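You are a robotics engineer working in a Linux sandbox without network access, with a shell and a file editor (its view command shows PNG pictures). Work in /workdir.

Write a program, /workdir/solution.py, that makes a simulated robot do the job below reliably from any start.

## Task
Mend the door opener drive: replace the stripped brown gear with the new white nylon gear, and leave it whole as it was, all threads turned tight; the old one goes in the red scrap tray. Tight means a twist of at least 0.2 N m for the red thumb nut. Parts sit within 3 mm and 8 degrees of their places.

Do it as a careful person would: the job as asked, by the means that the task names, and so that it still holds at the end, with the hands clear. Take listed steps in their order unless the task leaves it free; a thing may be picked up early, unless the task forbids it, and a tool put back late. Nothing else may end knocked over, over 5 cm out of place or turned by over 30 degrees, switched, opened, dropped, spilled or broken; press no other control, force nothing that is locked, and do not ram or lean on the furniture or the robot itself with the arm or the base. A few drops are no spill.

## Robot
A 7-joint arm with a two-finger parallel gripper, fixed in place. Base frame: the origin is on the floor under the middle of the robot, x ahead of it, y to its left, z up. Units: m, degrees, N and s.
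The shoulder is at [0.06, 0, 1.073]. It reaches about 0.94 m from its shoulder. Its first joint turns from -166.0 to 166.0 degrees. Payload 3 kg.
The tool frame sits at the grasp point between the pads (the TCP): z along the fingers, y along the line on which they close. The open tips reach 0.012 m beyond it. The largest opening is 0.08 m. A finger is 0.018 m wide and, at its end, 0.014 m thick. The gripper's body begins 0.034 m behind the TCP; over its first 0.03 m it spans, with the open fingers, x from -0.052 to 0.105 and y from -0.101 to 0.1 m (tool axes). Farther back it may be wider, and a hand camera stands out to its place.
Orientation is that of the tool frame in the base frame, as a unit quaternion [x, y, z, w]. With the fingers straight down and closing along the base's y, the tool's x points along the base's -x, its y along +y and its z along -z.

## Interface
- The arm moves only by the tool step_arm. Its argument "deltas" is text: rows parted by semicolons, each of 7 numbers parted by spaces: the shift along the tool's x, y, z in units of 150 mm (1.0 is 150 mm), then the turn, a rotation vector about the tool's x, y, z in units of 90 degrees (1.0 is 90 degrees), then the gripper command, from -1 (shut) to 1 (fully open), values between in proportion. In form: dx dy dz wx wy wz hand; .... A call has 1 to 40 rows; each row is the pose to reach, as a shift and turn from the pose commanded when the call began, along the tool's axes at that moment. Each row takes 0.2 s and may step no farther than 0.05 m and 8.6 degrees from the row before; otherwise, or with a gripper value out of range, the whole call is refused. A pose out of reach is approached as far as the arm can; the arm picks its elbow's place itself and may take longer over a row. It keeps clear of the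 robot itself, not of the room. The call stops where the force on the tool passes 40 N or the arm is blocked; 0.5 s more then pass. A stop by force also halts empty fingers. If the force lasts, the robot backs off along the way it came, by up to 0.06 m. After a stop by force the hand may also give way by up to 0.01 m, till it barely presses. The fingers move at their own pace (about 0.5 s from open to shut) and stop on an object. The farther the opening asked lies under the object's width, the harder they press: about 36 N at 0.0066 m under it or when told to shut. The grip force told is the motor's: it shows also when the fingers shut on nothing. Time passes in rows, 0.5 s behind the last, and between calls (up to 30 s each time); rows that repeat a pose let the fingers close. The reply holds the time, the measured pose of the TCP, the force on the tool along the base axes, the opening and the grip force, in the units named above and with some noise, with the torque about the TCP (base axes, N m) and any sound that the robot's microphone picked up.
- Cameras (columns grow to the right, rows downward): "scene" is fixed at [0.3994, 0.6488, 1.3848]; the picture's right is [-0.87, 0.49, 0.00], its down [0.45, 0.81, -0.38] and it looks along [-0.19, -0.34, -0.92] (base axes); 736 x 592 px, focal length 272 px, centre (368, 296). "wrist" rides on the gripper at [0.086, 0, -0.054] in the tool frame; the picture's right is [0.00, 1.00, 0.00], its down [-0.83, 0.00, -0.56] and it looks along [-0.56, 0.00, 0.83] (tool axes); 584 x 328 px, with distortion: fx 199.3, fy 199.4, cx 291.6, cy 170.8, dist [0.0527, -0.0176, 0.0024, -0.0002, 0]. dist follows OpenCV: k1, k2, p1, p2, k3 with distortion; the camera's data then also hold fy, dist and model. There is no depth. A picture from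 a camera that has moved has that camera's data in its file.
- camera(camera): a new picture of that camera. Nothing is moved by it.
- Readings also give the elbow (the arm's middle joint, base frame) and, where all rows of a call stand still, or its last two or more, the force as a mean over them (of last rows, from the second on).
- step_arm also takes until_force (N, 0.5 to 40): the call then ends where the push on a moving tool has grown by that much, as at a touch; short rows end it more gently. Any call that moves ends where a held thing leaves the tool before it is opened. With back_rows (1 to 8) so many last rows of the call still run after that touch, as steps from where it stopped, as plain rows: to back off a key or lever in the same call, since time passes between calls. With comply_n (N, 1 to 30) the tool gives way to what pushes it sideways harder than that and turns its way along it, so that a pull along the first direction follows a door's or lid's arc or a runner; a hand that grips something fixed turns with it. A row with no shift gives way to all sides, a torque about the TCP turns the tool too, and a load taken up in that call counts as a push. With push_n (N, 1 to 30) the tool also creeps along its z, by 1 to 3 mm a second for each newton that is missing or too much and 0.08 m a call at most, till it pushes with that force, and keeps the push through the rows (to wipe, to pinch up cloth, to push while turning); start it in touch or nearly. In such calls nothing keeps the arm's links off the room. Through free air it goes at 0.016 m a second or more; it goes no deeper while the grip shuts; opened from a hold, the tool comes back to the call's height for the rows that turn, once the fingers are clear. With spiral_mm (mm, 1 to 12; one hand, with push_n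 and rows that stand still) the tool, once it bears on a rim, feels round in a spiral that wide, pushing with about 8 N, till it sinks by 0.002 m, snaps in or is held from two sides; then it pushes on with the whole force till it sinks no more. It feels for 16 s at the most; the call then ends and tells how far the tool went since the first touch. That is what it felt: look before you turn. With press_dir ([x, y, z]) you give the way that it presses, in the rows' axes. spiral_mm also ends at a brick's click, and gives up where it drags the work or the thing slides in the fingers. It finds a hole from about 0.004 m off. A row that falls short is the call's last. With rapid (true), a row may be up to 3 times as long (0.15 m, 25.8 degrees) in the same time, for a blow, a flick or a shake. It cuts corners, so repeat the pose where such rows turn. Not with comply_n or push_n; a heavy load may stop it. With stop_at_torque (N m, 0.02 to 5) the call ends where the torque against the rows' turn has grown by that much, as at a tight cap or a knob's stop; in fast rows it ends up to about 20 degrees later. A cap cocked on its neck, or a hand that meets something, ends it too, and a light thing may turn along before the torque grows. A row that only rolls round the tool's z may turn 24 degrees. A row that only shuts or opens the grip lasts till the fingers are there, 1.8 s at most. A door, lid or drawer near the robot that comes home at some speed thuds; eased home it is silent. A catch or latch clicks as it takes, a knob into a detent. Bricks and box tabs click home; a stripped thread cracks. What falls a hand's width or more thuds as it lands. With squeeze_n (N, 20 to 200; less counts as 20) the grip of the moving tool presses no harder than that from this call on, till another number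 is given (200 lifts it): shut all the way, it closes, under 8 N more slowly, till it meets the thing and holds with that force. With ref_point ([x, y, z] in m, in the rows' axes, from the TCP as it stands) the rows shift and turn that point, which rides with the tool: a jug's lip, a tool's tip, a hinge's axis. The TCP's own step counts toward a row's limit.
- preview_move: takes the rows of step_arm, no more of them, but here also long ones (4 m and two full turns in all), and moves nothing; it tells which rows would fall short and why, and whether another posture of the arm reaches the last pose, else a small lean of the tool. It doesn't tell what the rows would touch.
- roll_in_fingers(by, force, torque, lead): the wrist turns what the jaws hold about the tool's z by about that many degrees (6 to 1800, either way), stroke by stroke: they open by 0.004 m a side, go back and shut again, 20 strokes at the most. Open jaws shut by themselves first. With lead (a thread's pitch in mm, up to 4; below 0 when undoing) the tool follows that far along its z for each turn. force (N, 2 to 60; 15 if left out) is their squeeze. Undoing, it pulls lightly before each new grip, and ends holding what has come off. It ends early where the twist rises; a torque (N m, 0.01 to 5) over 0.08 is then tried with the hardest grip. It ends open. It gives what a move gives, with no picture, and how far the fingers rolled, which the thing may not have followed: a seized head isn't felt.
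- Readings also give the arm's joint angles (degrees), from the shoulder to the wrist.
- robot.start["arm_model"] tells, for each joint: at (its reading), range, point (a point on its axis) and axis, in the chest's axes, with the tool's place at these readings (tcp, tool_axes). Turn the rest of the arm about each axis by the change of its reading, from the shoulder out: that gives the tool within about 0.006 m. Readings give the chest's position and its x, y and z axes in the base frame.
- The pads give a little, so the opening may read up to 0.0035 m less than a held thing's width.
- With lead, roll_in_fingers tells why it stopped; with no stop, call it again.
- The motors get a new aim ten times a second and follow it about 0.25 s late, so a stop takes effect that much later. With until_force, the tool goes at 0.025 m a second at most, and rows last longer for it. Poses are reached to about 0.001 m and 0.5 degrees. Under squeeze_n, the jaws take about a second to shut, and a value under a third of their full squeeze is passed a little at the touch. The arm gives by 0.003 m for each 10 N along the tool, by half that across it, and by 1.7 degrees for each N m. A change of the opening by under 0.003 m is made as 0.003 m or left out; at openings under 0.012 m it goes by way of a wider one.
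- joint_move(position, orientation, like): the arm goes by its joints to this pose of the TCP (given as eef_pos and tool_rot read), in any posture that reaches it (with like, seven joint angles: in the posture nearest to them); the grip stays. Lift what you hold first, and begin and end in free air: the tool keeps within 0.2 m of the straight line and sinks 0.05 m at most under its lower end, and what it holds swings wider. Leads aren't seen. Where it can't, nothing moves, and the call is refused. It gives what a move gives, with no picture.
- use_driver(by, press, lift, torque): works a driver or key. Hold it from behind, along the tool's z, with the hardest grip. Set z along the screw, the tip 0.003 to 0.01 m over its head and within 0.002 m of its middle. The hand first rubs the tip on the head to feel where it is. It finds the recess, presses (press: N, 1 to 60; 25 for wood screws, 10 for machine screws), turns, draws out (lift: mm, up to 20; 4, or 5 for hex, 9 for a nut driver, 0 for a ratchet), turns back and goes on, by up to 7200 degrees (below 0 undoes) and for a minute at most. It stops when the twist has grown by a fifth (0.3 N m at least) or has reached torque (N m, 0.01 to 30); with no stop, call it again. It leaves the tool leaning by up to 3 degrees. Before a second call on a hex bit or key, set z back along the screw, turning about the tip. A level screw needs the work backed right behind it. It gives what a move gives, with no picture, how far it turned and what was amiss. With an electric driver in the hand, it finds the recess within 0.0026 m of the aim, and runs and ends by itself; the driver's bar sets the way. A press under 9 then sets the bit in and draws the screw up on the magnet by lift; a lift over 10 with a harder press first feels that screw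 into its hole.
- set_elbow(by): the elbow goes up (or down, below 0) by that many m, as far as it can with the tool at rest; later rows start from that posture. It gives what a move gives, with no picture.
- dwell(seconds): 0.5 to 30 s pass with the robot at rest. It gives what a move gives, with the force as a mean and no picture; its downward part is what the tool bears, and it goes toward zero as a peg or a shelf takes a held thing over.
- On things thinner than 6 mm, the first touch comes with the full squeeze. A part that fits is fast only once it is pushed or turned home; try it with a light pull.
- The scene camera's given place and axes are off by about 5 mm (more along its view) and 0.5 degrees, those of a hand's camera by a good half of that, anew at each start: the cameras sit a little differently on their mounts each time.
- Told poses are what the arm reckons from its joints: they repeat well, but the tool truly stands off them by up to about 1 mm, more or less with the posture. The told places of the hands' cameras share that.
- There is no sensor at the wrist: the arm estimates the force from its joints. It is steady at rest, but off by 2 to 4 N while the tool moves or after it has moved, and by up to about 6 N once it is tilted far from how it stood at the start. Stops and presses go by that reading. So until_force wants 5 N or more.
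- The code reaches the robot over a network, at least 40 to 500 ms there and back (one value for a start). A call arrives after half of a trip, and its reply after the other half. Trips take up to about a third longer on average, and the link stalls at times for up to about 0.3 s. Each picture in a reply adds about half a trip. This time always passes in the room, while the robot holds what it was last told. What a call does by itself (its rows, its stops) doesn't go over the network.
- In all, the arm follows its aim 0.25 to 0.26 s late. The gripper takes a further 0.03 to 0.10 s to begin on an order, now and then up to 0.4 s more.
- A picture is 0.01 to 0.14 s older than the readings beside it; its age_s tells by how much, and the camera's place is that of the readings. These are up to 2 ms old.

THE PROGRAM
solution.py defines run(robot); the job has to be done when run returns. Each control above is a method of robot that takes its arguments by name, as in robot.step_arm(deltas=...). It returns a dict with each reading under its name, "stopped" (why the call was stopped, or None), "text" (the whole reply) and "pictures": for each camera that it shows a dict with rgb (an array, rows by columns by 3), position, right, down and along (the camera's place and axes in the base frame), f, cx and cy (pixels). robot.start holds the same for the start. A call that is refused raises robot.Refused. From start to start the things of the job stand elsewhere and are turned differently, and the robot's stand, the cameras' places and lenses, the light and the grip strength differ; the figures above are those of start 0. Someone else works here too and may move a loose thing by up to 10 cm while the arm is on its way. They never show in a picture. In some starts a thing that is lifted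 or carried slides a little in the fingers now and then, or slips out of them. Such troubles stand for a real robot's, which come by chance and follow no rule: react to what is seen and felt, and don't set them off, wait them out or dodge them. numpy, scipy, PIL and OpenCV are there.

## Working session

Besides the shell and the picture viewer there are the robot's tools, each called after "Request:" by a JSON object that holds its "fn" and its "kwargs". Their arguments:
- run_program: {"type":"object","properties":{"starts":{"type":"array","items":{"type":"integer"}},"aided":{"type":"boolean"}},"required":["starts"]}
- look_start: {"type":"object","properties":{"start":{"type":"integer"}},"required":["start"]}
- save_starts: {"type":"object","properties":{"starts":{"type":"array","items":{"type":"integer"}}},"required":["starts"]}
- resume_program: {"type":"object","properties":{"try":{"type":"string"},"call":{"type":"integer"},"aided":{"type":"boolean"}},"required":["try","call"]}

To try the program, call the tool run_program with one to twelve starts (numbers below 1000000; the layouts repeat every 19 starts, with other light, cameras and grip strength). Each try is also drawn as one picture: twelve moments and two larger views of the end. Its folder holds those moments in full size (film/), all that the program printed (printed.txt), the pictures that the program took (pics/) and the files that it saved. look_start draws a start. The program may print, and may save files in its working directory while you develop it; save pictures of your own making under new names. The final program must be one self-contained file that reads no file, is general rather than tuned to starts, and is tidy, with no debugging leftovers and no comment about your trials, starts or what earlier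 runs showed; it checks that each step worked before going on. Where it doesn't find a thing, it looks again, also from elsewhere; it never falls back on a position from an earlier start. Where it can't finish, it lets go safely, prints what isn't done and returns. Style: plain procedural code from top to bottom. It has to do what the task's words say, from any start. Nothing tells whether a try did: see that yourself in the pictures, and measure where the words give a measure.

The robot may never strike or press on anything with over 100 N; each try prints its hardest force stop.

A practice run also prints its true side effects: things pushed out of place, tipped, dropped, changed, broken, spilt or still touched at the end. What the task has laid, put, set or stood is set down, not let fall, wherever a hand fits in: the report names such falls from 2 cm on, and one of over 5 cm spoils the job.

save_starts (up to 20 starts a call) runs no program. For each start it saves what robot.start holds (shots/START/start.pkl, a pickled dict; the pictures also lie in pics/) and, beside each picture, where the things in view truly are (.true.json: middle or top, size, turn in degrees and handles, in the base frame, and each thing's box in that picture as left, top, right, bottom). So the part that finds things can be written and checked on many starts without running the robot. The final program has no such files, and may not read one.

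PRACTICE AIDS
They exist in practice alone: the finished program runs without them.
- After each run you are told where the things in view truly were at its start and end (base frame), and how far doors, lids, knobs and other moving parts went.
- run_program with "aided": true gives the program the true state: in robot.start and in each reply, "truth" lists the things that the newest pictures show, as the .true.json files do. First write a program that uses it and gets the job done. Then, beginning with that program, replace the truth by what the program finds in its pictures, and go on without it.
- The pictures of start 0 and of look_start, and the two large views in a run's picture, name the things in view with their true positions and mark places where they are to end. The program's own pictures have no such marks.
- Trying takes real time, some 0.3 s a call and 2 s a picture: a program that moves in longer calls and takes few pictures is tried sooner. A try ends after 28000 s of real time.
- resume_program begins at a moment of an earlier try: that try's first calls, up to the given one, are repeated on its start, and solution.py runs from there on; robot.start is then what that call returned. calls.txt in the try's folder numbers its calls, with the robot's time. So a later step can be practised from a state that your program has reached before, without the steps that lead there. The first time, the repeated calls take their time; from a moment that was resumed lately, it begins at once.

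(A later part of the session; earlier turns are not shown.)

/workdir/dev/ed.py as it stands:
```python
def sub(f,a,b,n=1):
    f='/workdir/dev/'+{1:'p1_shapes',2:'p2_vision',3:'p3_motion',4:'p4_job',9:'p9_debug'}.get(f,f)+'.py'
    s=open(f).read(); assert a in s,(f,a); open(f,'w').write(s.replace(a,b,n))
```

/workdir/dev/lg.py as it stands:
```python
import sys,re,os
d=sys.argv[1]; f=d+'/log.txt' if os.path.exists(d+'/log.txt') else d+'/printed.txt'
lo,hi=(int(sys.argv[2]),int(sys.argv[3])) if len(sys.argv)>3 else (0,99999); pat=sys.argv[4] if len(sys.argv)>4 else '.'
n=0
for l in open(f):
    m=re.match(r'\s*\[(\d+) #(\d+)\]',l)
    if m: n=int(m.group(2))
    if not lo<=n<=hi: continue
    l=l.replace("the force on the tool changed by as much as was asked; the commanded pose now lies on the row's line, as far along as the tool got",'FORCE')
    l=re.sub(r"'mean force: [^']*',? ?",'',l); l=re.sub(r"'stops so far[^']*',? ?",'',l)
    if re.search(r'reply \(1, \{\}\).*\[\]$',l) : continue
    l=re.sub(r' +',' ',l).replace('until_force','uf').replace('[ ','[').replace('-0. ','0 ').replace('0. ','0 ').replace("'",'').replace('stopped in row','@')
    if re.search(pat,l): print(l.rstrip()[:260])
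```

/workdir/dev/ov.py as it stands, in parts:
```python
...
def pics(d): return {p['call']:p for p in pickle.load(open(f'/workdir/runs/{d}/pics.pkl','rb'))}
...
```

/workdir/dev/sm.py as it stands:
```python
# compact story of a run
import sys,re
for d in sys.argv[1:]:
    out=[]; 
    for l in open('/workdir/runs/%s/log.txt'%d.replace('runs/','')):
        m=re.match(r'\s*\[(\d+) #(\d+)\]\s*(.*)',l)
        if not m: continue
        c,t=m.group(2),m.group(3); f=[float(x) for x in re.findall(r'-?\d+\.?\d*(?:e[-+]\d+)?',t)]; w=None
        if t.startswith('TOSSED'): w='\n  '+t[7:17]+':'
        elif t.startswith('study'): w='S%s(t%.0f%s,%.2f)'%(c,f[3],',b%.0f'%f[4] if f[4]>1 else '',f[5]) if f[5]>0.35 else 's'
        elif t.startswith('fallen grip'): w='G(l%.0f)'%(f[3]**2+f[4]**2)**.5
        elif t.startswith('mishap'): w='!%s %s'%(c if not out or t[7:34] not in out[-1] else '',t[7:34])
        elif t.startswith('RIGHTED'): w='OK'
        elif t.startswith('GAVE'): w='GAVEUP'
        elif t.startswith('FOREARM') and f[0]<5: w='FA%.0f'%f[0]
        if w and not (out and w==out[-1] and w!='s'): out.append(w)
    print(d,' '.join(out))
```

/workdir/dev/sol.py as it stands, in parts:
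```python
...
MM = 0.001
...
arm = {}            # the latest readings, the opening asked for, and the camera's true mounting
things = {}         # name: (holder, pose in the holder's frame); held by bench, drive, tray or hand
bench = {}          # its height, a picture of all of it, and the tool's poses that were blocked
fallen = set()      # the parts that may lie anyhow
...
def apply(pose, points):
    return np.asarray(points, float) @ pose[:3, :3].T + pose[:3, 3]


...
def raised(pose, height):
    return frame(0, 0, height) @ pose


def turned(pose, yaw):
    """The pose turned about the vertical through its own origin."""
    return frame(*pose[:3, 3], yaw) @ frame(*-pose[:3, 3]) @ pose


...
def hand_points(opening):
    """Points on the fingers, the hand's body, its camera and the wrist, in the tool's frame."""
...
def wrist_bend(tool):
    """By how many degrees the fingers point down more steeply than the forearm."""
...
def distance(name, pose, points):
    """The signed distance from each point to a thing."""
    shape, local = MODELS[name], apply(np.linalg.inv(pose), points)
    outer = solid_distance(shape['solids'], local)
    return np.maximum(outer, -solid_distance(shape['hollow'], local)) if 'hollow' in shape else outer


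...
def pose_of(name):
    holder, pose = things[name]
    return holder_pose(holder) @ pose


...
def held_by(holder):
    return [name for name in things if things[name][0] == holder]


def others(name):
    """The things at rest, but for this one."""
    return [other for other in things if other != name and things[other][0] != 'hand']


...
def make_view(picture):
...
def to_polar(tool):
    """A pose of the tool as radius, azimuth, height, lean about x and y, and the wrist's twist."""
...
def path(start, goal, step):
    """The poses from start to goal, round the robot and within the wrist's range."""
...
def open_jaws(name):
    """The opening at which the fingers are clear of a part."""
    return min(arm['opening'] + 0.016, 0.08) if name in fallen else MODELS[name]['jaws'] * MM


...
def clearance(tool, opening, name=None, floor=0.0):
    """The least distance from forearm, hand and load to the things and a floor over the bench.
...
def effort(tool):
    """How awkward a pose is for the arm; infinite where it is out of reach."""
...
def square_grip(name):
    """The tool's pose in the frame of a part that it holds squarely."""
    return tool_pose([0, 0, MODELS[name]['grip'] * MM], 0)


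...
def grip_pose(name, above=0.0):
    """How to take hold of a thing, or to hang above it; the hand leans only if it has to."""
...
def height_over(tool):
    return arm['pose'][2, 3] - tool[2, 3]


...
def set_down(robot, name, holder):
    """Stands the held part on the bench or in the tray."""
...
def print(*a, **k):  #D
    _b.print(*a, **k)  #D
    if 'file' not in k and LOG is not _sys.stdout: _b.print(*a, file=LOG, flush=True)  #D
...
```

Request:
{"fn": "run_program", "kwargs": {"starts": [41,42,43,44,45,46,47,48,49,50,51,52], "aided": true}}

```text
start 41: the program ran to its end; ended at 1179 s after 314 calls; force stops 0; side effects: none; picture: runs/030_start41/film.png
truly, at the start (base frame, m): white nylon gear middle [0.762, 0.305, 0.754], turned -123.0 degrees; output gear middle [0.601, 0.535, 0.854], turned -38.0 degrees; gear bridge middle [0.581, 0.551, 0.858], turned -38.0 degrees; red thumb nut middle [0.511, 0.606, 0.873], turned -38.0 degrees; red thumb nut middle [0.651, 0.496, 0.873], turned -38.0 degrees; drive sprocket middle [0.602, 0.534, 0.879], turned -38.0 degrees; stripped brown gear middle [0.572, 0.558, 0.826], turned -38.0 degrees; scrap tray top [0.404, 0.729, 0.744], turned -19.0 degrees; motor pinion middle [0.542, 0.582, 0.819], turned to 0.0 degrees (shut 0.0, open 360.0); door opener drive middle [0.581, 0.551, 0.809], turned -38.0 degrees; red scrap tray middle [0.404, 0.729, 0.755], turned -19.0 degrees
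truly, at the end (base frame, m): white nylon gear middle [0.571, 0.557, 0.826], turned -75.0 degrees; output gear middle [0.601, 0.534, 0.854], turned -38.0 degrees; gear bridge middle [0.581, 0.55, 0.858], turned -39.0 degrees; red thumb nut middle [0.511, 0.606, 0.873], turned 179.0 degrees; red thumb nut middle [0.65, 0.494, 0.873], turned 142.0 degrees; drive sprocket middle [0.601, 0.533, 0.879], turned -35.0 degrees; stripped brown gear middle [0.405, 0.73, 0.758], turned -58.0 degrees; scrap tray top [0.404, 0.729, 0.744], turned -19.0 degrees; motor pinion middle [0.542, 0.581, 0.819], turned to 0.0 degrees (shut 0.0, open 360.0)
truly, parts that move: motor pinion turns from 0 (shut) to 360 (open) degrees: 0 at the start, 0 to 0 on the way, 0 at the end
Trying again: the fingers missed the collar.
The drive is mended and the old gear is in the scrap tray.

start 42: the program ran to its end; ended at 1086 s after 371 calls; force stops 0; side effects: none; picture: runs/030_start42/film.png
truly, at the start (base frame, m): white nylon gear middle [0.558, 0.069, 0.754], turned -125.0 degrees; output gear middle [0.616, 0.279, 0.854], turned -57.0 degrees; gear bridge middle [0.601, 0.3, 0.858], turned -57.0 degrees; red thumb nut middle [0.553, 0.375, 0.873], turned -57.0 degrees; red thumb nut middle [0.65, 0.226, 0.873], turned -57.0 degrees; drive sprocket middle [0.616, 0.278, 0.879], turned -57.0 degrees; stripped brown gear middle [0.595, 0.31, 0.826], turned -57.0 degrees; scrap tray top [0.381, 0.503, 0.744], turned -95.0 degrees; motor pinion middle [0.574, 0.342, 0.819], turned to 0.0 degrees (shut 0.0, open 360.0); red scrap tray middle [0.381, 0.503, 0.755], turned -95.0 degrees; door opener drive middle [0.601, 0.3, 0.809], turned -57.0 degrees
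truly, at the end (base frame, m): white nylon gear middle [0.595, 0.311, 0.826], turned -93.0 degrees; output gear middle [0.467, 0.271, 0.767], turned -147.0 degrees; gear bridge middle [0.752, 0.36, 0.746], turned -57.0 degrees; thrust collar middle [0.436, 0.332, 0.746], turned -28.0 degrees; red thumb nut middle [0.482, 0.45, 0.749], turned 162.0 degrees; red thumb nut middle [0.721, 0.15, 0.749], turned -84.0 degrees; drive sprocket middle [0.527, 0.21, 0.749], turned -49.0 degrees; stripped brown gear middle [0.381, 0.485, 0.758], turned -89.0 degrees; scrap tray top [0.381, 0.503, 0.744], turned -95.0 degrees; motor pinion middle [0.574, 0.342, 0.819], turned to 0.0 degrees (shut 0.0, open 360.0); door opener drive middle [0.601, 0.3, 0.809], turned -57.0 degrees; red scrap tray middle [0.381, 0.503, 0.755], turned -95.0 degrees
truly, parts that move: motor pinion turns from 0 (shut) to 360 (open) degrees: 0 at the start, 0 to 0 on the way, 0 at the end
Trying again: the white gear sits askew in the fingers.
Stopped: the collar could not be brought to the drive.
Not done: collar to the drive, output gear to the drive, bridge to the drive, output-side nut to the drive, motor-side nut to the drive, sprocket to the drive.

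start 43: the program ran to its end; ended at 1313 s after 357 calls; force stops 0; side effects: none; picture: runs/030_start43/film.png
truly, at the start (base frame, m): white nylon gear middle [0.73, 0.398, 0.754], turned -47.0 degrees; output gear middle [0.546, 0.462, 0.854], turned -47.0 degrees; gear bridge middle [0.528, 0.481, 0.858], turned -47.0 degrees; red thumb nut middle [0.468, 0.546, 0.873], turned -47.0 degrees; red thumb nut middle [0.589, 0.415, 0.873], turned -47.0 degrees; drive sprocket middle [0.546, 0.461, 0.879], turned -47.0 degrees; stripped brown gear middle [0.52, 0.489, 0.826], turned -47.0 degrees; scrap tray top [0.396, 0.672, 0.744], turned -78.0 degrees; motor pinion middle [0.494, 0.517, 0.819], turned to 0.0 degrees (shut 0.0, open 360.0); door opener drive middle [0.528, 0.481, 0.809], turned -47.0 degrees
truly, at the end (base frame, m): white nylon gear middle [0.519, 0.489, 0.826], turned -47.0 degrees; output gear middle [0.545, 0.46, 0.854], turned -47.0 degrees; gear bridge middle [0.528, 0.48, 0.858], turned -48.0 degrees; red thumb nut middle [0.468, 0.545, 0.873], turned -143.0 degrees; red thumb nut middle [0.588, 0.414, 0.873], turned 177.0 degrees; drive sprocket middle [0.545, 0.46, 0.879], turned -45.0 degrees; stripped brown gear middle [0.401, 0.655, 0.758], turned -72.0 degrees; scrap tray top [0.396, 0.672, 0.744], turned -78.0 degrees; motor pinion middle [0.494, 0.516, 0.819], turned to -0.7 degrees (shut 0.0, open 360.0); door opener drive middle [0.528, 0.479, 0.809], turned -48.0 degrees
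truly, parts that move: motor pinion turns from 0 (shut) to 360 (open) degrees: 0 at the start, -1.3 to 0 on the way, -0.7 at the end
Trying again: the white gear does not go down to its seat.
Trying again: the white gear sits askew in the fingers.
The drive is mended and the old gear is in the scrap tray.

start 44: the program ran to its end; ended at 1186 s after 310 calls; force stops 0; side effects: none; picture: runs/030_start44/film.png
truly, at the start (base frame, m): white nylon gear middle [0.709, 0.339, 0.754], turned 28.0 degrees; output gear middle [0.6, 0.461, 0.854], turned -52.0 degrees; gear bridge middle [0.584, 0.481, 0.858], turned -52.0 degrees; thrust collar middle [0.576, 0.491, 0.846], turned -52.0 degrees; red thumb nut middle [0.529, 0.551, 0.873], turned -52.0 degrees; red thumb nut middle [0.638, 0.411, 0.873], turned -52.0 degrees; drive sprocket middle [0.6, 0.461, 0.879], turned -52.0 degrees; stripped brown gear middle [0.576, 0.491, 0.826], turned -52.0 degrees; scrap tray top [0.396, 0.655, 0.744], turned -36.0 degrees; motor pinion middle [0.553, 0.521, 0.819], turned to 0.0 degrees (shut 0.0, open 360.0)
truly, at the end (base frame, m): white nylon gear middle [0.576, 0.49, 0.826], turned -16.0 degrees; output gear middle [0.599, 0.46, 0.854], turned -53.0 degrees; gear bridge middle [0.583, 0.481, 0.858], turned -52.0 degrees; red thumb nut middle [0.528, 0.551, 0.873], turned -175.0 degrees; red thumb nut middle [0.638, 0.41, 0.873], turned 171.0 degrees; drive sprocket middle [0.599, 0.46, 0.879], turned -48.0 degrees; stripped brown gear middle [0.395, 0.65, 0.758], turned -60.0 degrees; scrap tray top [0.396, 0.655, 0.744], turned -36.0 degrees; motor pinion middle [0.552, 0.52, 0.819], turned to 0.0 degrees (shut 0.0, open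 360.0)
truly, parts that move: motor pinion turns from 0 (shut) to 360 (open) degrees: 0 at the start, 0 to 0 on the way, 0 at the end
The drive is mended and the old gear is in the scrap tray.

start 45: the program ran to its end; ended at 1244 s after 347 calls; force stops 0; side effects: none; picture: runs/030_start45/film.png
truly, at the start (base frame, m): white nylon gear middle [0.603, -0.203, 0.754], turned -90.0 degrees; output gear middle [0.623, 0.07, 0.854], turned -76.0 degrees; gear bridge middle [0.617, 0.095, 0.858], turned -76.0 degrees; red thumb nut middle [0.595, 0.181, 0.873], turned -76.0 degrees; red thumb nut middle [0.639, 0.009, 0.873], turned -76.0 degrees; drive sprocket middle [0.623, 0.069, 0.879], turned -76.0 degrees; stripped brown gear middle [0.614, 0.107, 0.826], turned -76.0 degrees; scrap tray top [0.53, 0.399, 0.744], turned -43.0 degrees; motor pinion middle [0.605, 0.143, 0.819], turned to 0.0 degrees (shut 0.0, open 360.0); door opener drive middle [0.617, 0.095, 0.809], turned -76.0 degrees
truly, at the end (base frame, m): white nylon gear middle [0.612, 0.106, 0.826], turned -4.0 degrees; output gear middle [0.621, 0.069, 0.854], turned -76.0 degrees; gear bridge middle [0.615, 0.095, 0.858], turned -76.0 degrees; red thumb nut middle [0.594, 0.181, 0.873], turned -172.0 degrees; red thumb nut middle [0.636, 0.008, 0.873], turned 159.0 degrees; drive sprocket middle [0.621, 0.069, 0.879], turned -76.0 degrees; stripped brown gear middle [0.536, 0.403, 0.758], turned -82.0 degrees; scrap tray top [0.53, 0.399, 0.744], turned -43.0 degrees; motor pinion middle [0.603, 0.143, 0.819], turned to -0.0 degrees (shut 0.0, open 360.0); red scrap tray middle [0.53, 0.399, 0.755], turned -43.0 degrees; door opener drive middle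 [0.615, 0.095, 0.809], turned -76.0 degrees
truly, parts that move: motor pinion turns from 0 (shut) to 360 (open) degrees: 0 at the start, 0 to 0 on the way, -0 at the end
Trying again: the fingers missed the collar.
Trying again: the sprocket slipped.
The drive is mended and the old gear is in the scrap tray.

start 46: the program ran to its end; ended at 1169 s after 325 calls; force stops 0; side effects: none; picture: runs/030_start46/film.png
truly, at the start (base frame, m): white nylon gear middle [0.625, 0.223, 0.754], turned 63.0 degrees; output gear middle [0.66, 0.411, 0.854], turned -53.0 degrees; gear bridge middle [0.644, 0.432, 0.858], turned -53.0 degrees; red thumb nut middle [0.591, 0.503, 0.873], turned -53.0 degrees; red thumb nut middle [0.697, 0.361, 0.873], turned -53.0 degrees; drive sprocket middle [0.66, 0.411, 0.879], turned -53.0 degrees; stripped brown gear middle [0.637, 0.442, 0.826], turned -53.0 degrees; scrap tray top [0.48, 0.655, 0.744], turned -57.0 degrees; motor pinion middle [0.614, 0.472, 0.819], turned to 0.0 degrees (shut 0.0, open 360.0); door opener drive middle [0.644, 0.432, 0.809], turned -53.0 degrees
truly, at the end (base frame, m): white nylon gear middle [0.637, 0.441, 0.826], turned 127.0 degrees; output gear middle [0.659, 0.41, 0.854], turned -53.0 degrees; gear bridge middle [0.644, 0.431, 0.858], turned -53.0 degrees; red thumb nut middle [0.591, 0.503, 0.873], turned -170.0 degrees; red thumb nut middle [0.697, 0.36, 0.873], turned 145.0 degrees; drive sprocket middle [0.659, 0.41, 0.879], turned -50.0 degrees; stripped brown gear middle [0.477, 0.652, 0.758], turned -82.0 degrees; scrap tray top [0.48, 0.655, 0.744], turned -57.0 degrees; motor pinion middle [0.614, 0.472, 0.819], turned to -0.0 degrees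 (shut 0.0, open 360.0)
truly, parts that move: motor pinion turns from 0 (shut) to 360 (open) degrees: 0 at the start, 0 to 0 on the way, -0 at the end
Trying again: the bridge slid in the fingers.
The drive is mended and the old gear is in the scrap tray.

start 47: the program ran to its end; ended at 1212 s after 354 calls; force stops 0; side effects: none; picture: runs/030_start47/film.png
truly, at the start (base frame, m): white nylon gear middle [0.587, 0.451, 0.754], turned 124.0 degrees; output gear middle [0.395, 0.495, 0.854], turned -32.0 degrees; gear bridge middle [0.372, 0.508, 0.858], turned -32.0 degrees; red thumb nut middle [0.297, 0.555, 0.873], turned -32.0 degrees; red thumb nut middle [0.448, 0.462, 0.873], turned -32.0 degrees; drive sprocket middle [0.395, 0.494, 0.879], turned -32.0 degrees; stripped brown gear middle [0.362, 0.515, 0.826], turned -32.0 degrees; scrap tray top [0.134, 0.676, 0.744], turned -54.0 degrees; motor pinion middle [0.33, 0.535, 0.819], turned to 0.0 degrees (shut 0.0, open 360.0); red scrap tray middle [0.134, 0.676, 0.755], turned -54.0 degrees; door opener drive middle [0.372, 0.508, 0.809], turned -32.0 degrees
truly, at the end (base frame, m): white nylon gear middle [0.362, 0.514, 0.826], turned -140.0 degrees; output gear middle [0.394, 0.494, 0.854], turned -31.0 degrees; gear bridge middle [0.373, 0.508, 0.858], turned -32.0 degrees; red thumb nut middle [0.297, 0.555, 0.873], turned -132.0 degrees; red thumb nut middle [0.448, 0.461, 0.873], turned -154.0 degrees; drive sprocket middle [0.395, 0.495, 0.879], turned 3.0 degrees; stripped brown gear middle [0.147, 0.66, 0.758], turned -49.0 degrees; scrap tray top [0.134, 0.676, 0.744], turned -54.0 degrees; motor pinion middle [0.33, 0.534, 0.819], turned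 to 0.0 degrees (shut 0.0, open 360.0); door opener drive middle [0.372, 0.508, 0.809], turned -32.0 degrees; red scrap tray middle [0.134, 0.676, 0.755], turned -54.0 degrees
truly, parts that move: motor pinion turns from 0 (shut) to 360 (open) degrees: 0 at the start, 0 to 0 on the way, 0 at the end
Trying again: the sprocket slipped.
Trying again: the sprocket slipped.
The drive is mended and the old gear is in the scrap tray.

start 48: the program ran to its end; ended at 1154 s after 302 calls; force stops 0; side effects: none; picture: runs/030_start48/film.png
truly, at the start (base frame, m): white nylon gear middle [0.698, 0.317, 0.754], turned -163.0 degrees; output gear middle [0.595, 0.458, 0.854], turned -41.0 degrees; gear bridge middle [0.576, 0.475, 0.858], turned -41.0 degrees; thrust collar middle [0.567, 0.483, 0.846], turned -41.0 degrees; red thumb nut middle [0.509, 0.534, 0.873], turned -41.0 degrees; red thumb nut middle [0.643, 0.417, 0.873], turned -41.0 degrees; drive sprocket middle [0.595, 0.458, 0.879], turned -41.0 degrees; stripped brown gear middle [0.567, 0.483, 0.826], turned -41.0 degrees; scrap tray top [0.322, 0.613, 0.744], turned -54.0 degrees
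truly, at the end (base frame, m): white nylon gear middle [0.566, 0.483, 0.826], turned -150.0 degrees; output gear middle [0.595, 0.458, 0.854], turned -40.0 degrees; gear bridge middle [0.575, 0.475, 0.858], turned -41.0 degrees; red thumb nut middle [0.508, 0.534, 0.873], turned -151.0 degrees; red thumb nut middle [0.642, 0.417, 0.873], turned 165.0 degrees; drive sprocket middle [0.595, 0.458, 0.879], turned -37.0 degrees; stripped brown gear middle [0.323, 0.617, 0.758], turned -63.0 degrees; scrap tray top [0.322, 0.613, 0.744], turned -54.0 degrees; red scrap tray middle [0.322, 0.613, 0.755], turned -54.0 degrees; motor pinion middle [0.537, 0.508, 0.819], turned to 0.0 degrees (shut 0.0, open 360.0)
truly, parts that move: motor pinion turns from 0 (shut) to 360 (open) degrees: 0 at the start, 0 to 0 on the way, 0 at the end
The drive is mended and the old gear is in the scrap tray.

start 49: the program ran to its end; ended at 1206 s after 329 calls; force stops 0; side effects: none; picture: runs/030_start49/film.png
truly, at the start (base frame, m): white nylon gear middle [0.641, 0.442, 0.754], turned 159.0 degrees; output gear middle [0.467, 0.539, 0.854], turned -39.0 degrees; gear bridge middle [0.447, 0.555, 0.858], turned -39.0 degrees; red thumb nut middle [0.377, 0.61, 0.873], turned -39.0 degrees; red thumb nut middle [0.516, 0.499, 0.873], turned -39.0 degrees; drive sprocket middle [0.467, 0.538, 0.879], turned -39.0 degrees; stripped brown gear middle [0.437, 0.562, 0.826], turned -39.0 degrees; scrap tray top [0.226, 0.689, 0.744], turned -28.0 degrees
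truly, at the end (base frame, m): white nylon gear middle [0.437, 0.562, 0.826], turned -142.0 degrees; output gear middle [0.466, 0.538, 0.854], turned -43.0 degrees; gear bridge middle [0.446, 0.554, 0.858], turned -39.0 degrees; red thumb nut middle [0.376, 0.61, 0.873], turned -143.0 degrees; red thumb nut middle [0.515, 0.499, 0.873], turned -177.0 degrees; drive sprocket middle [0.466, 0.538, 0.879], turned -41.0 degrees; stripped brown gear middle [0.23, 0.697, 0.758], turned -52.0 degrees; scrap tray top [0.226, 0.689, 0.744], turned -28.0 degrees; motor pinion middle [0.407, 0.586, 0.819], turned to -3.6 degrees (shut 0.0, open 360.0); door opener drive middle [0.446, 0.554, 0.809], turned -39.0 degrees; red scrap tray middle [0.226, 0.689, 0.755], turned -28.0 degrees
truly, parts that move: motor pinion turns from 0 (shut) to 360 (open) degrees: 0 at the start, -3.6 to 0 on the way, -3.6 at the end
Trying again: the output gear slipped.
Trying again: the collar slid in the fingers.
The drive is mended and the old gear is in the scrap tray.

start 50: the program ran to its end; ended at 878 s after 288 calls; force stops 0; side effects: opener output is still touched; picture: runs/030_start50/film.png
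truly, at the start (base frame, m): white nylon gear middle [0.791, 0.202, 0.754], turned -112.0 degrees; output gear middle [0.685, 0.345, 0.854], turned -52.0 degrees; gear bridge middle [0.669, 0.366, 0.858], turned -52.0 degrees; red thumb nut middle [0.614, 0.436, 0.873], turned -52.0 degrees; red thumb nut middle [0.724, 0.296, 0.873], turned -52.0 degrees; drive sprocket middle [0.685, 0.345, 0.879], turned -52.0 degrees; stripped brown gear middle [0.662, 0.375, 0.826], turned -52.0 degrees; scrap tray top [0.572, 0.588, 0.744], turned -86.0 degrees; motor pinion middle [0.638, 0.405, 0.819], turned to 0.0 degrees (shut 0.0, open 360.0); door opener drive middle [0.669, 0.366, 0.809], turned -52.0 degrees
truly, at the end (base frame, m): white nylon gear middle [0.662, 0.375, 0.826], turned -124.0 degrees; output gear middle [0.37, 0.637, 0.767], turned -141.0 degrees; gear bridge middle [0.519, 0.26, 0.746], turned -52.0 degrees; red thumb nut middle [0.534, 0.351, 0.749], turned -170.0 degrees; red thumb nut middle [0.64, 0.201, 0.749], turned -163.0 degrees; drive sprocket middle [0.61, 0.261, 0.749], turned -43.0 degrees; stripped brown gear middle [0.575, 0.568, 0.758], turned -81.0 degrees; scrap tray top [0.572, 0.588, 0.744], turned -86.0 degrees; red scrap tray middle [0.572, 0.588, 0.755], turned -86.0 degrees; motor pinion middle [0.638, 0.405, 0.819], turned to 0.0 degrees (shut 0.0, open 360.0); door opener drive middle [0.669, 0.366, 0.809], turned -52.0 degrees
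truly, parts that move: motor pinion turns from 0 (shut) to 360 (open) degrees: 0 at the start, 0 to 0 on the way, 0 at the end
Trying again: the output gear slipped.
Trying again: the fingers missed the collar.
Trying again: the output gear sits askew in the fingers.
Trying again: the output gear finds no stand here.
Trying again: the output gear finds no stand here.
Trying again: the output gear finds no stand here.
Trying again: the output gear finds no stand here.
Trying again: the output gear finds no stand here.
Trying again: the output gear finds no stand here.
Trying again: the output gear finds no stand here.
Trying again: the output gear finds no stand here.
Trying again: the output gear finds no stand here.
Trying again: the output gear finds no stand here.
Trying again: the output gear finds no stand here.
Stopped: the output gear could not be brought to the drive.
Not done: output gear to the drive, bridge to the drive, output-side nut to the drive, motor-side nut to the drive, sprocket to the drive.
The hand is not clear yet: the output gear finds no stand here.
The hand is not clear yet: the output gear finds no stand here.
The hand is not clear yet: the output gear finds no stand here.

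start 51: the program ran to its end; ended at 1142 s after 317 calls; force stops 0; side effects: none; picture: runs/030_start51/film.png
truly, at the start (base frame, m): white nylon gear middle [0.906, 0.138, 0.754], turned -31.0 degrees; output gear middle [0.667, 0.292, 0.854], turned -56.0 degrees; gear bridge middle [0.652, 0.313, 0.858], turned -56.0 degrees; red thumb nut middle [0.602, 0.387, 0.873], turned -56.0 degrees; red thumb nut middle [0.702, 0.24, 0.873], turned -56.0 degrees; drive sprocket middle [0.667, 0.291, 0.879], turned -56.0 degrees; stripped brown gear middle [0.645, 0.323, 0.826], turned -56.0 degrees; scrap tray top [0.515, 0.551, 0.744], turned -54.0 degrees; red scrap tray middle [0.515, 0.551, 0.755], turned -54.0 degrees
truly, at the end (base frame, m): white nylon gear middle [0.645, 0.322, 0.826], turned 52.0 degrees; output gear middle [0.666, 0.291, 0.854], turned -56.0 degrees; gear bridge middle [0.652, 0.313, 0.858], turned -56.0 degrees; red thumb nut middle [0.602, 0.386, 0.873], turned -166.0 degrees; red thumb nut middle [0.702, 0.239, 0.873], turned 152.0 degrees; drive sprocket middle [0.667, 0.291, 0.879], turned -56.0 degrees; stripped brown gear middle [0.522, 0.555, 0.758], turned -78.0 degrees; scrap tray top [0.515, 0.551, 0.744], turned -54.0 degrees; motor pinion middle [0.624, 0.354, 0.819], turned to 0.0 degrees (shut 0.0, open 360.0); door opener drive middle [0.652, 0.313, 0.809], turned -56.0 degrees; red scrap tray middle [0.515, 0.551, 0.755], turned -54.0 degrees
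truly, parts that move: motor pinion turns from 0 (shut) to 360 (open) degrees: 0 at the start, 0 to 0 on the way, 0 at the end
The drive is mended and the old gear is in the scrap tray.

start 52: the program ran to its end; ended at 1202 s after 355 calls; force stops 0; side effects: none; picture: runs/030_start52/film.png
truly, at the start (base frame, m): white nylon gear middle [0.562, 0.217, 0.754], turned -42.0 degrees; output gear middle [0.479, 0.431, 0.854], turned -45.0 degrees; gear bridge middle [0.46, 0.45, 0.858], turned -45.0 degrees; red thumb nut middle [0.398, 0.513, 0.873], turned -45.0 degrees; red thumb nut middle [0.523, 0.387, 0.873], turned -45.0 degrees; drive sprocket middle [0.479, 0.431, 0.879], turned -45.0 degrees; stripped brown gear middle [0.452, 0.458, 0.826], turned -45.0 degrees; scrap tray top [0.207, 0.552, 0.744], turned -36.0 degrees; motor pinion middle [0.425, 0.485, 0.819], turned to 0.0 degrees (shut 0.0, open 360.0); door opener drive middle [0.46, 0.45, 0.809], turned -45.0 degrees
truly, at the end (base frame, m): white nylon gear middle [0.452, 0.458, 0.826], turned 62.0 degrees; output gear middle [0.478, 0.431, 0.854], turned -44.0 degrees; gear bridge middle [0.46, 0.449, 0.858], turned -45.0 degrees; red thumb nut middle [0.397, 0.513, 0.873], turned -143.0 degrees; red thumb nut middle [0.523, 0.386, 0.873], turned -158.0 degrees; drive sprocket middle [0.478, 0.431, 0.879], turned -43.0 degrees; stripped brown gear middle [0.209, 0.552, 0.758], turned -46.0 degrees; scrap tray top [0.207, 0.552, 0.744], turned -36.0 degrees; red scrap tray middle [0.207, 0.552, 0.755], turned -36.0 degrees; motor pinion middle [0.425, 0.485, 0.819], turned to -0.0 degrees (shut 0.0, open 360.0); door opener drive middle [0.46, 0.449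, 0.809], turned -45.0 degrees
truly, parts that move: motor pinion turns from 0 (shut) to 360 (open) degrees: 0 at the start, 0 to 0 on the way, -0 at the end
Trying again: the white gear sits askew in the fingers.
Trying again: the white gear slipped.
The drive is mended and the old gear is in the scrap tray.
```

```bash
cd /workdir; python3 dev/lg.py runs/030_start42 150 235 | cut -c1-170 | head -70
```

```text
 [632 #150] inspect brown gear tray [-2.82 -1.35 0 0 0 -0.16] edges 0.45
 [632 #150] truth brown gear [0.4 0.8 -1.6 0.1] tilt 0 edges 0.45
 [632 #150] STEP (white gear, drive) left 7
 [637 #153] drive moved [0.92 -0.39 0.38 0 0 0.12] edges 0.68
 [637 #153] height 0.47
 [637 #153] inspect pinion drive [-0.04 0.01 0 0 0 -0.05] edges 0.57
 [641 #155] inspect white gear bench [0.03 0.08 0.17 0 0 0.05] edges 0.61
 [641 #155] truth white gear [-0.6 0.4 -0.9 0 ] tilt 0 edges 0.61
 [646 #156] reply (12, {uf: 8}) z 796.7 F [-0.6, 0.3, -1.3] T [-0.16, -0.21, 0.05] open 44.1 g 0.10 []
 [649 #157] reply (9, {uf: 8}) z 767.3 F [0.0, -0.1, -0.3] T [0.01, -0.07, 0.22] open 44.1 g 0.10 []
 [650 #159] in hand white gear [-0.54 0.16 0 0 0 0.08] edges 0.68
 [658 #163] drive moved [-0.89 0.46 0.27 0 0 -0.02] edges 0.70
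 [658 #163] in hand white gear [1.97 -2.36 0.02 0.03 -0.03 -5.6 ] edges 0.09
Trying again: the white gear sits askew in the fingers.
 [658 #163] mishap the white gear sits askew in the fingers
 [668 #167] reply (13, {uf: 8}) z 780.7 F [-0.4, 0.0, -1.1] T [-0.09, -0.09, 0.01] open 27.3 g 17.00 []
 [671 #168] reply (35, {uf: 6}) z 774.3 F [-1.1, 0.2, 0.3] T [-0.06, -0.19, 0.16] open 27.7 g 16.80 ["@ 10: FORCE"]
 [671 #168] set down white gear True high by 7.39
 [677 #172] drive moved [0.34 -0.3 0.05 0 0 0.06] edges 0.69
 [677 #172] height 0.21
 [677 #172] inspect pinion drive [0.05 0 0 0 0 0.11] edges 0.54
 [681 #174] inspect white gear bench [-0.65 0.78 0.25 0 0 -1.13] edges 0.60
 [681 #174] truth white gear [0.3 0 -1. -0.3] tilt 0 edges 0.60
 [685 #175] reply (11, {uf: 8}) z 797.4 F [-0.4, 0.1, -0.5] T [-0.08, -0.28, 0.04] open 44.5 g 0.00 []
 [688 #176] reply (9, {uf: 8}) z 767.4 F [0.1, -0.2, -1.3] T [-0.04, -0.19, 0.3] open 44.5 g 0.00 []
 [689 #178] in hand white gear [-0.46 0.05 0 0 0 0.12] edges 0.67
 [696 #182] drive moved [-0.37 0.24 0.42 0 0 -0.11] edges 0.73
 [696 #182] in hand white gear [-0.45 0.04 0 0 0 0.14] edges 0.61
 [706 #184] reply (31, {uf: 8}) z 839.2 F [-0.3, 0.3, -0.6] T [-0.14, -0.23, 0.08] open 27.7 g 37.20 ["@ 31: FORCE"]
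 [706 #184] slide on white gear high by -0.05 off [-0.06 -0.05]
 [711 #188] drive moved [-0.18 0 0.52 0 0 -0.06] edges 0.72
 [711 #188] height 0.81
 [711 #188] inspect white gear drive [0.01 0.01 0 0 0 -0.08] edges 0.56
 [711 #188] truth white gear [-0.7 0.2 -1.3 -0.2] tilt 0 edges 0.56
 [711 #188] STEP (collar, drive) left 6
 [717 #191] inspect collar bench [-0.13 0 -0.08 0 0 0 ] edges 0.74
 [717 #191] truth collar [0.3 -0.4 -1.4 0 ] tilt 0 edges 0.74
 [722 #192] reply (12, {uf: 8}) z 780.2 F [-0.4, -0.1, -0.6] T [-0.33, -0.22, 0.21] open 33.5 g 0.10 []
 [724 #193] reply (8, {uf: 8}) z 753.5 F [-5.6, -1.2, 4.8] T [-0.07, -0.06, 0.13] open 33.5 g 0.10 []
 [726 #195] in hand collar [-0.57 0.41 0 0 0 0 ] edges 0.65
 [736 #200] reply (14, {uf: 8}) z 767.5 F [-0.6, 0.4, -1.0] T [0.03, -0.21, 0.09] open 17.2 g 18.90 []
 [741 #201] reply (35, {uf: 6}) z 753.6 F [0.5, -0.1, -1.1] T [-0.15, 0.05, 0.18] open 17.2 g 19.10 ["@ 19: FORCE"]
 [741 #201] set down collar True high by -0.14
 [748 #206] inspect collar bench [0.37 0.33 -0.07 0 0 0 ] edges 0.72
 [748 #206] truth collar [0 -0.9 -1.3 0 ] tilt 0 edges 0.72
 [753 #207] reply (12, {uf: 8}) z 780.9 F [-1.3, -0.9, -1.9] T [0.2, -0.33, 0.21] open 33.9 g 0.00 []
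 [755 #208] reply (8, {uf: 8}) z 754.1 F [-0.5, -0.9, -0.8] T [0.07, -0.31, 0.15] open 33.9 g 0.00 []
 [757 #210] in hand collar [-0.69 -0.17 0 0 0 0 ] edges 0.65
 [767 #215] reply (14, {uf: 8}) z 768.3 F [0.5, 0.1, 0.2] T [0.01, -0.18, 0.13] open 17.2 g 22.40 []
 [772 #216] reply (36, {uf: 6}) z 754.3 F [0.4, -1.8, -0.9] T [0.1, -0.05, 0.11] open 17.2 g 22.90 ["@ 18: FORCE"]
 [772 #216] set down collar True high by 0.03
 [778 #221] inspect collar bench [-0.15 0.24 -0.07 0 0 0 ] edges 0.73
 [778 #221] truth collar [0.4 -0.1 -1.3 0 ] tilt 0 edges 0.73
 [783 #222] reply (12, {uf: 8}) z 780.6 F [-1.9, 1.1, -1.0] T [-0.15, -0.33, 0.05] open 34.3 g 0.20 []
 [786 #223] reply (8, {uf: 8}) z 753.9 F [0.5, -0.8, -1.1] T [0.08, -0.37, 0.23] open 34.3 g 0.20 []
 [787 #225] in hand collar [-0.57 0.23 0 0 0 0 ] edges 0.69
 [798 #230] reply (14, {uf: 8}) z 768.1 F [-1.2, -0.9, -0.5] T [-0.04, -0.26, 0.25] open 17.2 g 19.00 []
 [803 #231] reply (36, {uf: 6}) z 753.7 F [-0.5, -1.7, 0.1] T [0.05, -0.22, 0.04] open 17.2 g 19.40 ["@ 18: FORCE"]
 [803 #231] set down collar True high by -0.27
```

```bash
cd /workdir && python3 dev/lg.py runs/030_start50 85 125 'output|mishap|study|fallen' | cut -c1-170 | head -30; echo ...; python3 dev/lg.py runs/030_start50 195 235 | cut -c1-170 | head -50
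```

```text
 [499 #94] STEP (output gear, bench) left 10
 [503 #97] inspect output gear drive [0.01 -0.06 0 0 0 0.21] edges 0.41
 [503 #97] truth output gear [-0.2 1. 0.1 0.2] tilt 0 edges 0.41
Trying again: the output gear slipped.
 [514 #101] mishap the output gear slipped
 [518 #106] inspect output gear drive [0.01 -0.03 0 0 0 -2.74] edges 0.41
 [518 #106] truth output gear [0 0.9 0.1 0.3] tilt 0 edges 0.41
 [544 #116] set down output gear True high by 0.10
 [548 #120] inspect output gear bench [0.74 0.1 0.11 0 0 0.37] edges 0.40
 [548 #120] truth output gear [-0.5 0.3 0.2 -0.5] tilt 0 edges 0.40
...
 [681 #195] hunt collar [0.52 0.47] fill 0.76 edges 0.72
 [685 #197] inspect collar bench [0.62 0.2 0 0 0 0 ] edges 0.68
 [685 #197] truth collar [-0.6 0.5 0.1 0 ] tilt 0 edges 0.68
 [689 #198] reply (12, {uf: 8}) z 781.3 F [-0.6, 0.5, 1.5] T [-0.21, -0.18, 0.1] open 33.6 g 0.00 []
 [692 #199] reply (8, {uf: 8}) z 754.5 F [-0.5, 1.0, 1.1] T [-0.14, -0.11, 0.24] open 33.6 g 0.10 []
 [693 #201] in hand collar [-0.54 0.4 0 0 0 0 ] edges 0.60
 [702 #206] drive moved [0.01 0.11 0.26 0 0 0.12] edges 0.70
 [702 #206] in hand collar [-0.8 0.06 0 0 0 0 ] edges 0.60
 [709 #208] reply (16, {uf: 8}) z 854.5 F [-2.4, -1.7, 5.9] T [-0.07, 0.03, 0.17] open 16.8 g 44.40 []
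 [709 #208] slide on collar high by -0.48 off [-0.09 -0.09]
 [714 #213] drive moved [-0.09 -0.18 0.18 0 0 -0.1 ] edges 0.69
 [714 #213] height 1.91
 [714 #213] inspect collar drive [0 0 0 0 0 0.] edges 0.51
 [714 #213] truth collar [-0.6 0.6 0.4 0 ] tilt 0 edges 0.51
 [714 #213] STEP (output gear, drive) left 5
 [718 #216] inspect output gear bench [-0.17 0.12 0.1 0 0 0.21] edges 0.42
 [718 #216] truth output gear [-0.3 0.3 0.3 -0.3] tilt 0 edges 0.42
 [722 #217] reply (8, {uf: 8}) z 824.1 F [-0.7, 0.5, 1.1] T [-0.14, -0.07, 0.1] open 36.7 g 0.00 []
 [725 #218] reply (13, {uf: 8}) z 779.0 F [-1.3, 1.0, 0.4] T [-0.25, -0.07, 0.26] open 36.7 g 0.10 []
 [726 #220] in hand output gear [0 -0.22 0 0 0 0.19] edges 0.57
 [735 #225] drive moved [0.1 0.29 0.13 0 0 0 ] edges 0.58
 [735 #225] in hand output gear [4.55 1.45 0.01 0 0 -1.78] edges 0.01
Trying again: the output gear sits askew in the fingers.
 [735 #225] mishap the output gear sits askew in the fingers
 [745 #230] reply (13, {uf: 8}) z 794.2 F [-0.4, 1.4, 1.6] T [-0.09, -0.24, 0.22] open 16.5 g 21.10 []
 [747 #231] reply (37, {uf: 6}) z 794.0 F [-1.2, 0.8, 0.9] T [-0.12, -0.23, 0.22] open 16.5 g 21.80 ["@ 5: FORCE"]
 [747 #231] set down output gear True high by 15.10
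Trying again: the output gear finds no stand here.
 [747 #231] mishap the output gear finds no stand here
 [757 #234] reply (14, {uf: 8}) z 793.8 F [-1.2, 0.8, 2.3] T [0.01, 0.1, 0.17] open 16.5 g 21.60 []
 [759 #235] reply (36, {uf: 6}) z 793.8 F [-1.2, 0.3, 0.7] T [-0.01, 0.09, 0.15] open 16.5 g 21.30 ["@ 6: FORCE"]
 [759 #235] set down output gear True high by 14.90
Trying again: the output gear finds no stand here.
 [759 #235] mishap the output gear finds no stand here
```

```bash
cd /workdir && cat > dev/x/q.py <<'EOF'
import sys,glob,pickle,time; sys.path.insert(0,'/workdir/dev')
import sol as S
from sol import *
def load(run,call):
    P=pickle.load(open('/workdir/runs/%s/pics.pkl'%run,'rb')); p=[p for p in P if p['call']==call][0]
    a,b,h,pic,left,calls=pickle.load(open('/workdir/runs/%s/state14.pkl'%run,'rb'))
    things.clear(); things.update(p['things']); arm.update(p['arm'],opening=0.08); bench.update(height=h,blocked=[]); bench['view']=make_view(pic); arm.update(p['arm'])
    fallen.clear(); fallen.update(p.get('fallen',()))
    return make_view(p['pic']),p
EOF
python3 - <<'EOF'
import sys; sys.path.insert(0,'/workdir/dev/x')
from q import *
for c in (191,206,221):
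    v,p=load('030_start42',c); n='collar'
    t=pose_of(n)@square_grip(n); print(to_polar(t),effort(t),wrist_bend(t),clearance(t,0.034,n),clearance(raised(t,0.01),0.034,n)); g=grip_pose(n); print('  ',to_polar(g),effort(g),clearance(g,0.034,n))
    for o in others(n): print('     ',o,round(1000*distance(o,pose_of(o),apply(t,hand_points(0.034))).min()),end='')
    print()
    print([ (y,round(1000*clearance(turned(t,y),0.034,n))) for y in range(0,360,15) if effort(turned(t,y))<np.inf])
EOF
```

```text
[  0.5   41.41   0.75   0.    -0.   -68.37] 4.4183119093187795 15.948374262847809 0.009194713467057185 0.018315514782639965
   [  0.5   41.45   0.75  -1.56  -9.88 -50.41] 33.52060513550625 0.010513276087615675
      drive 18      pinion 59      brown gear 68      sprocket 88      motor-side nut 33      output-side nut 274      bridge 182      output gear 9      leaflet 245      tray 34      white gear 73
[(0, 9), (15, 6), (30, -2), (45, -3), (60, -3), (75, 0), (90, 3), (105, -12), (120, -17), (135, -17), (150, -20), (165, -1), (180, -5), (195, -9), (210, -7), (225, -4), (240, -6), (255, -7), (345, 1)]
[  0.5   41.34   0.75   0.     0.   -68.27] 4.413301481362057 15.953998567964943 0.009255605007794813 0.017891480186354926
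   [  0.5   41.39   0.75  -1.55  -9.88 -50.31] 33.515591428782265 0.010166388353741375
      drive 18      pinion 59      brown gear 68      sprocket 87      motor-side nut 33      output-side nut 273      bridge 181      output gear 9      leaflet 245      tray 35      white gear 72
[(0, 9), (15, 6), (30, -2), (45, -3), (60, -3), (75, -1), (90, 3), (105, -13), (120, -17), (135, -17), (150, -20), (165, -1), (180, -5), (195, -9), (210, -8), (225, -4), (240, -6), (255, -8), (345, 1)]
[  0.5   41.34   0.75   0.     0.   -68.73] 4.436590221465436 15.936599059067836 0.009255605007794813 0.017558251205907628
   [  0.5   41.38   0.75  -1.63  -9.87 -50.78] 33.538896299080186 0.010690250615958272
      drive 18      pinion 59      brown gear 68      sprocket 87      motor-side nut 33      output-side nut 273      bridge 181      output gear 9      leaflet 245      tray 35      white gear 72
[(0, 9), (15, 6), (30, -2), (45, -3), (60, -2), (75, -1), (90, 4), (105, -12), (120, -17), (135, -17), (150, -20), (165, -1), (180, -5), (195, -9), (210, -8), (225, -4), (240, -5), (255, -9), (345, 0)]
```

```bash
cd /workdir && python3 - <<'EOF'
import sys; sys.path.insert(0,'dev')
from ed import sub
sub(3,"""    tools = sorted((tool for tool in tools if effort(tool) < np.inf), key=effort)
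    best, most = None, 0.002
    for tool in tools:
        if clearance(tool, open_jaws(name), name) > most:
            room = min(clearance(raised(tool, height), open_jaws(name), name)
                       for height in (0, 0.03, 0.06, 0.09, 0.12))
            if room > 0.01:
                return tool
            if room > most:
                best, most = tool, room
""","""    best, least = None, np.inf
    for tool in sorted(tools, key=effort):
        if effort(tool) < least and clearance(tool, open_jaws(name), name) > 0.002:
            room = min(clearance(raised(tool, height), open_jaws(name), name)
                       for height in (0, 0.03, 0.06, 0.09, 0.12))
            cost = effort(tool) + max(10 - room / MM, 0) ** 2
            if room > 0.002 and cost < least:
                best, least = tool, cost
""")
sub(3,"""    for blocked in bench['blocked']:
        points = points[np.linalg.norm(points - blocked[:3, 3], axis=1) > 0.08]
    for point in sorted(points, key=lambda point: np.linalg.norm(point - pose_of(name)[:3, 3])):
""","""    costs = np.linalg.norm(points - pose_of(name)[:3, 3], axis=1)
    for blocked in bench['blocked']:
        costs += np.linalg.norm(points - blocked[:3, 3], axis=1) < 0.08
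    for point in points[costs.argsort()]:
""")
sub(4,"""        set_down(robot, name, 'bench')      # nearer, where the hand need not lean
""","""        bench['blocked'].append(arm['pose'])
        set_down(robot, name, 'bench')      # elsewhere, so that the hand need not lean
""")
sub(4,'''def set_down(robot, name, holder):
    """Stands the held part on the bench or in the tray."""''','''def set_down(robot, name, holder, slack=0.013):
    """Stands the held part on the bench or in the tray; it may hang lower by the slack."""''')
sub(4,"height_over(tool) > (0.03 if name in fallen else 0.013):","height_over(tool) > slack:")
sub(4,"return set_down(robot, name, 'tray' if holder == 'tray' else 'bench')","return set_down(robot, name, 'tray' if holder == 'tray' else 'bench', 0.03)")
sub(4,"""    for name in held_by('hand'):
        set_down(robot, name, 'bench')
""","""    for name in held_by('hand'):
        set_down(robot, name, 'bench', 0.03)
""")
EOF
python3 dev/sm.py runs/030_*; python3 dev/lg.py runs/030_start43 155 215 | cut -c1-190 | head -60
```

```text
runs/030_start41 !179 the fingers missed the coll
runs/030_start42 !163 the white gear sits askew i
runs/030_start43 !176 the white gear does not go  !199 the white gear sits askew i
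runs/030_start44 
runs/030_start45 !180 the fingers missed the coll !296 the sprocket slipped s S319(t0,0.77)
runs/030_start46 !221 the bridge slid in the fing
runs/030_start47 !279 the sprocket slipped S293(t0,0.78) !306 the sprocket slipped S320(t0,0.78)
runs/030_start48 
runs/030_start49 !105 the output gear slipped S117(t0,0.82) !194 the collar slid in the fing
runs/030_start50 !101 the output gear slipped !189 the fingers missed the coll !225 the output gear sits askew  !231 the output gear finds no st ! the output gear finds no st
runs/030_start51 
runs/030_start52 !166 the white gear sits askew i !187 the white gear slipped S205(t0,0.92)
 [614 #155] reply (11, {uf: 8}) z 796.5 F [-0.8, 0.6, 1.3] T [-0.08, -0.08, 0.25] open 43.8 g 0.10 []
 [616 #156] reply (9, {uf: 8}) z 766.9 F [1.0, 0.6, -0.1] T [-0.16, 0.14, 0.13] open 43.8 g 0.10 []
 [617 #158] in hand white gear [-0.3 -0.05 0 0 0 0.17] edges 0.73
 [624 #162] drive moved [-0.49 0.35 0.16 0 0 -0.12] edges 0.72
 [624 #162] in hand white gear [-0.24 -0.03 0 0 0 0.06] edges 0.49
 [632 #164] reply (30, {uf: 8}) z 844.3 F [0.6, -1.8, 1.4] T [0.02, 0.13, 0.25] open 27.3 g 39.60 ["@ 27: FORCE"]
 [632 #164] slide on white gear high by 4.96 off [-0.03 -0.23]
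 [634 #165] reply (7, {uf: 18}) z 844.2 F [-0.1, -2.6, 1.0] T [0.16, 0.06, 0.12] open 27.3 g 39.70 ["@ 6: FORCE"]
 [641 #166] reply (31, {push_n: 5}) z 844.2 F [-0.9, -3.3, 3.8] T [0.24, 0.1, 0.13] open 27.3 g 39.90 []
 [641 #166] slide on white gear high by 4.86 off [0.17 -0.33]
 [643 #167] reply (7, {uf: 18}) z 844.0 F [-0.6, -1.2, 0.7] T [0.01, 0.01, 0.06] open 27.3 g 39.80 ["@ 6: FORCE"]
 [650 #168] reply (31, {push_n: 5}) z 844.0 F [0.3, -1.4, 3.9] T [-0.05, 0.26, 0.06] open 27.3 g 39.40 []
 [650 #168] slide on white gear high by 4.66 off [-0.03 -0.13]
 [652 #169] reply (7, {uf: 18}) z 843.9 F [-0.4, -1.1, 0.3] T [0.04, 0.03, 0.08] open 27.3 g 39.70 ["@ 6: FORCE"]
 [659 #170] reply (31, {push_n: 5}) z 843.9 F [-1.9, -2.8, 5.0] T [0.09, 0.02, 0.09] open 27.3 g 40.40 []
 [659 #170] slide on white gear high by 4.56 off [0.17 -0.23]
 [661 #171] reply (7, {uf: 18}) z 843.8 F [-0.5, -0.5, 2.4] T [-0.08, -0.07, 0.12] open 27.3 g 39.90 ["@ 6: FORCE"]
 [668 #172] reply (31, {push_n: 5}) z 843.8 F [-1.5, -1.4, 4.3] T [-0.09, -0.09, -0.02] open 27.3 g 40.10 []
 [668 #172] slide on white gear high by 4.46 off [0.07 -0.13]
 [670 #173] reply (7, {uf: 18}) z 843.6 F [-0.5, -1.6, 3.0] T [0.09, 0.02, 0.1] open 27.3 g 40.00 ["@ 6: FORCE"]
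 [676 #174] reply (31, {push_n: 5}) z 843.6 F [-0.7, -0.4, 5.6] T [-0.2, 0.12, 0.06] open 27.3 g 39.80 []
 [676 #174] slide on white gear high by 4.26 off [-0.13 -0.23]
 [678 #175] reply (7, {uf: 18}) z 843.5 F [0.1, -0.2, 1.2] T [-0.17, 0.06, 0.05] open 27.3 g 39.80 ["@ 6: FORCE"]
 [685 #176] reply (31, {push_n: 5}) z 843.5 F [-1.8, -1.9, 4.9] T [0.01, 0.03, 0.1] open 27.3 g 40.20 []
Trying again: the white gear does not go down to its seat.
 [685 #176] mishap the white gear does not go down to its seat
 [697 #181] reply (13, {uf: 8}) z 781.9 F [1.1, -0.5, 2.9] T [0.07, 0.16, 0.03] open 27.3 g 39.30 []
 [701 #182] reply (36, {uf: 6}) z 771.6 F [-0.2, -0.3, 0.4] T [0.01, 0.05, 0.1] open 27.3 g 39.30 ["@ 16: FORCE"]
 [701 #182] set down white gear True high by 4.26
 [707 #187] drive moved [0.5 -0.27 0.11 0 0 0.21] edges 0.69
 [707 #187] height 0.27
 [707 #187] inspect pinion drive [0.05 -0.01 0 0 0 -0.65] edges 0.55
 [711 #190] inspect white gear bench [0.31 0.37 -0.23 0 0 0.17] edges 0.60
 [711 #190] truth white gear [-0.2 0.6 -1.1 0.3] tilt 0 edges 0.60
 [716 #191] reply (11, {uf: 8}) z 797.3 F [-0.7, -1.3, 1.4] T [0.11, -0.03, 0.05] open 44.4 g 0.10 []
 [718 #192] reply (9, {uf: 8}) z 766.8 F [1.6, -0.9, 0.7] T [0.01, 0.29, 0.21] open 44.4 g 0.00 []
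 [719 #194] in hand white gear [-0.5 0.02 0 0 0 -0.03] edges 0.66
 [726 #199] drive moved [-0.19 0.3 0.2 0 0 -0.29] edges 0.71
 [726 #199] in hand white gear [1.47 -0.43 0 0 0.01 -0.27] edges 0.08
Trying again: the white gear sits askew in the fingers.
 [726 #199] mishap the white gear sits askew in the fingers
 [736 #204] reply (13, {uf: 8}) z 781.8 F [-0.6, -2.3, 0.0] T [0.17, 0.05, 0.23] open 27.6 g 19.50 []
 [740 #205] reply (36, {uf: 6}) z 771.8 F [1.1, 0.3, 0.5] T [-0.06, 0.06, 0.15] open 27.6 g 19.80 ["@ 14: FORCE"]
 [740 #205] set down white gear True high by 4.77
 [746 #210] drive moved [0.13 -0.23 0.07 0 0 0.21] edges 0.69
 [746 #210] height 0.12
 [746 #210] inspect pinion drive [0 0 0 0 0 -0.02] edges 0.54
 [750 #213] inspect white gear bench [-0.32 0.26 -0.16 0 0 -0.24] edges 0.58
 [750 #213] truth white gear [-0.4 0.2 -1. 0.4] tilt 0 edges 0.58
 [754 #214] reply (11, {uf: 8}) z 797.9 F [-0.5, -1.1, 1.0] T [0.07, 0.1, 0.21] open 43.8 g 0.00 []
 [756 #215] reply (9, {uf: 8}) z 766.7 F [0.2, -0.6, 1.8] T [0.04, 0.05, 0.14] open 43.8 g 0.10 []
```

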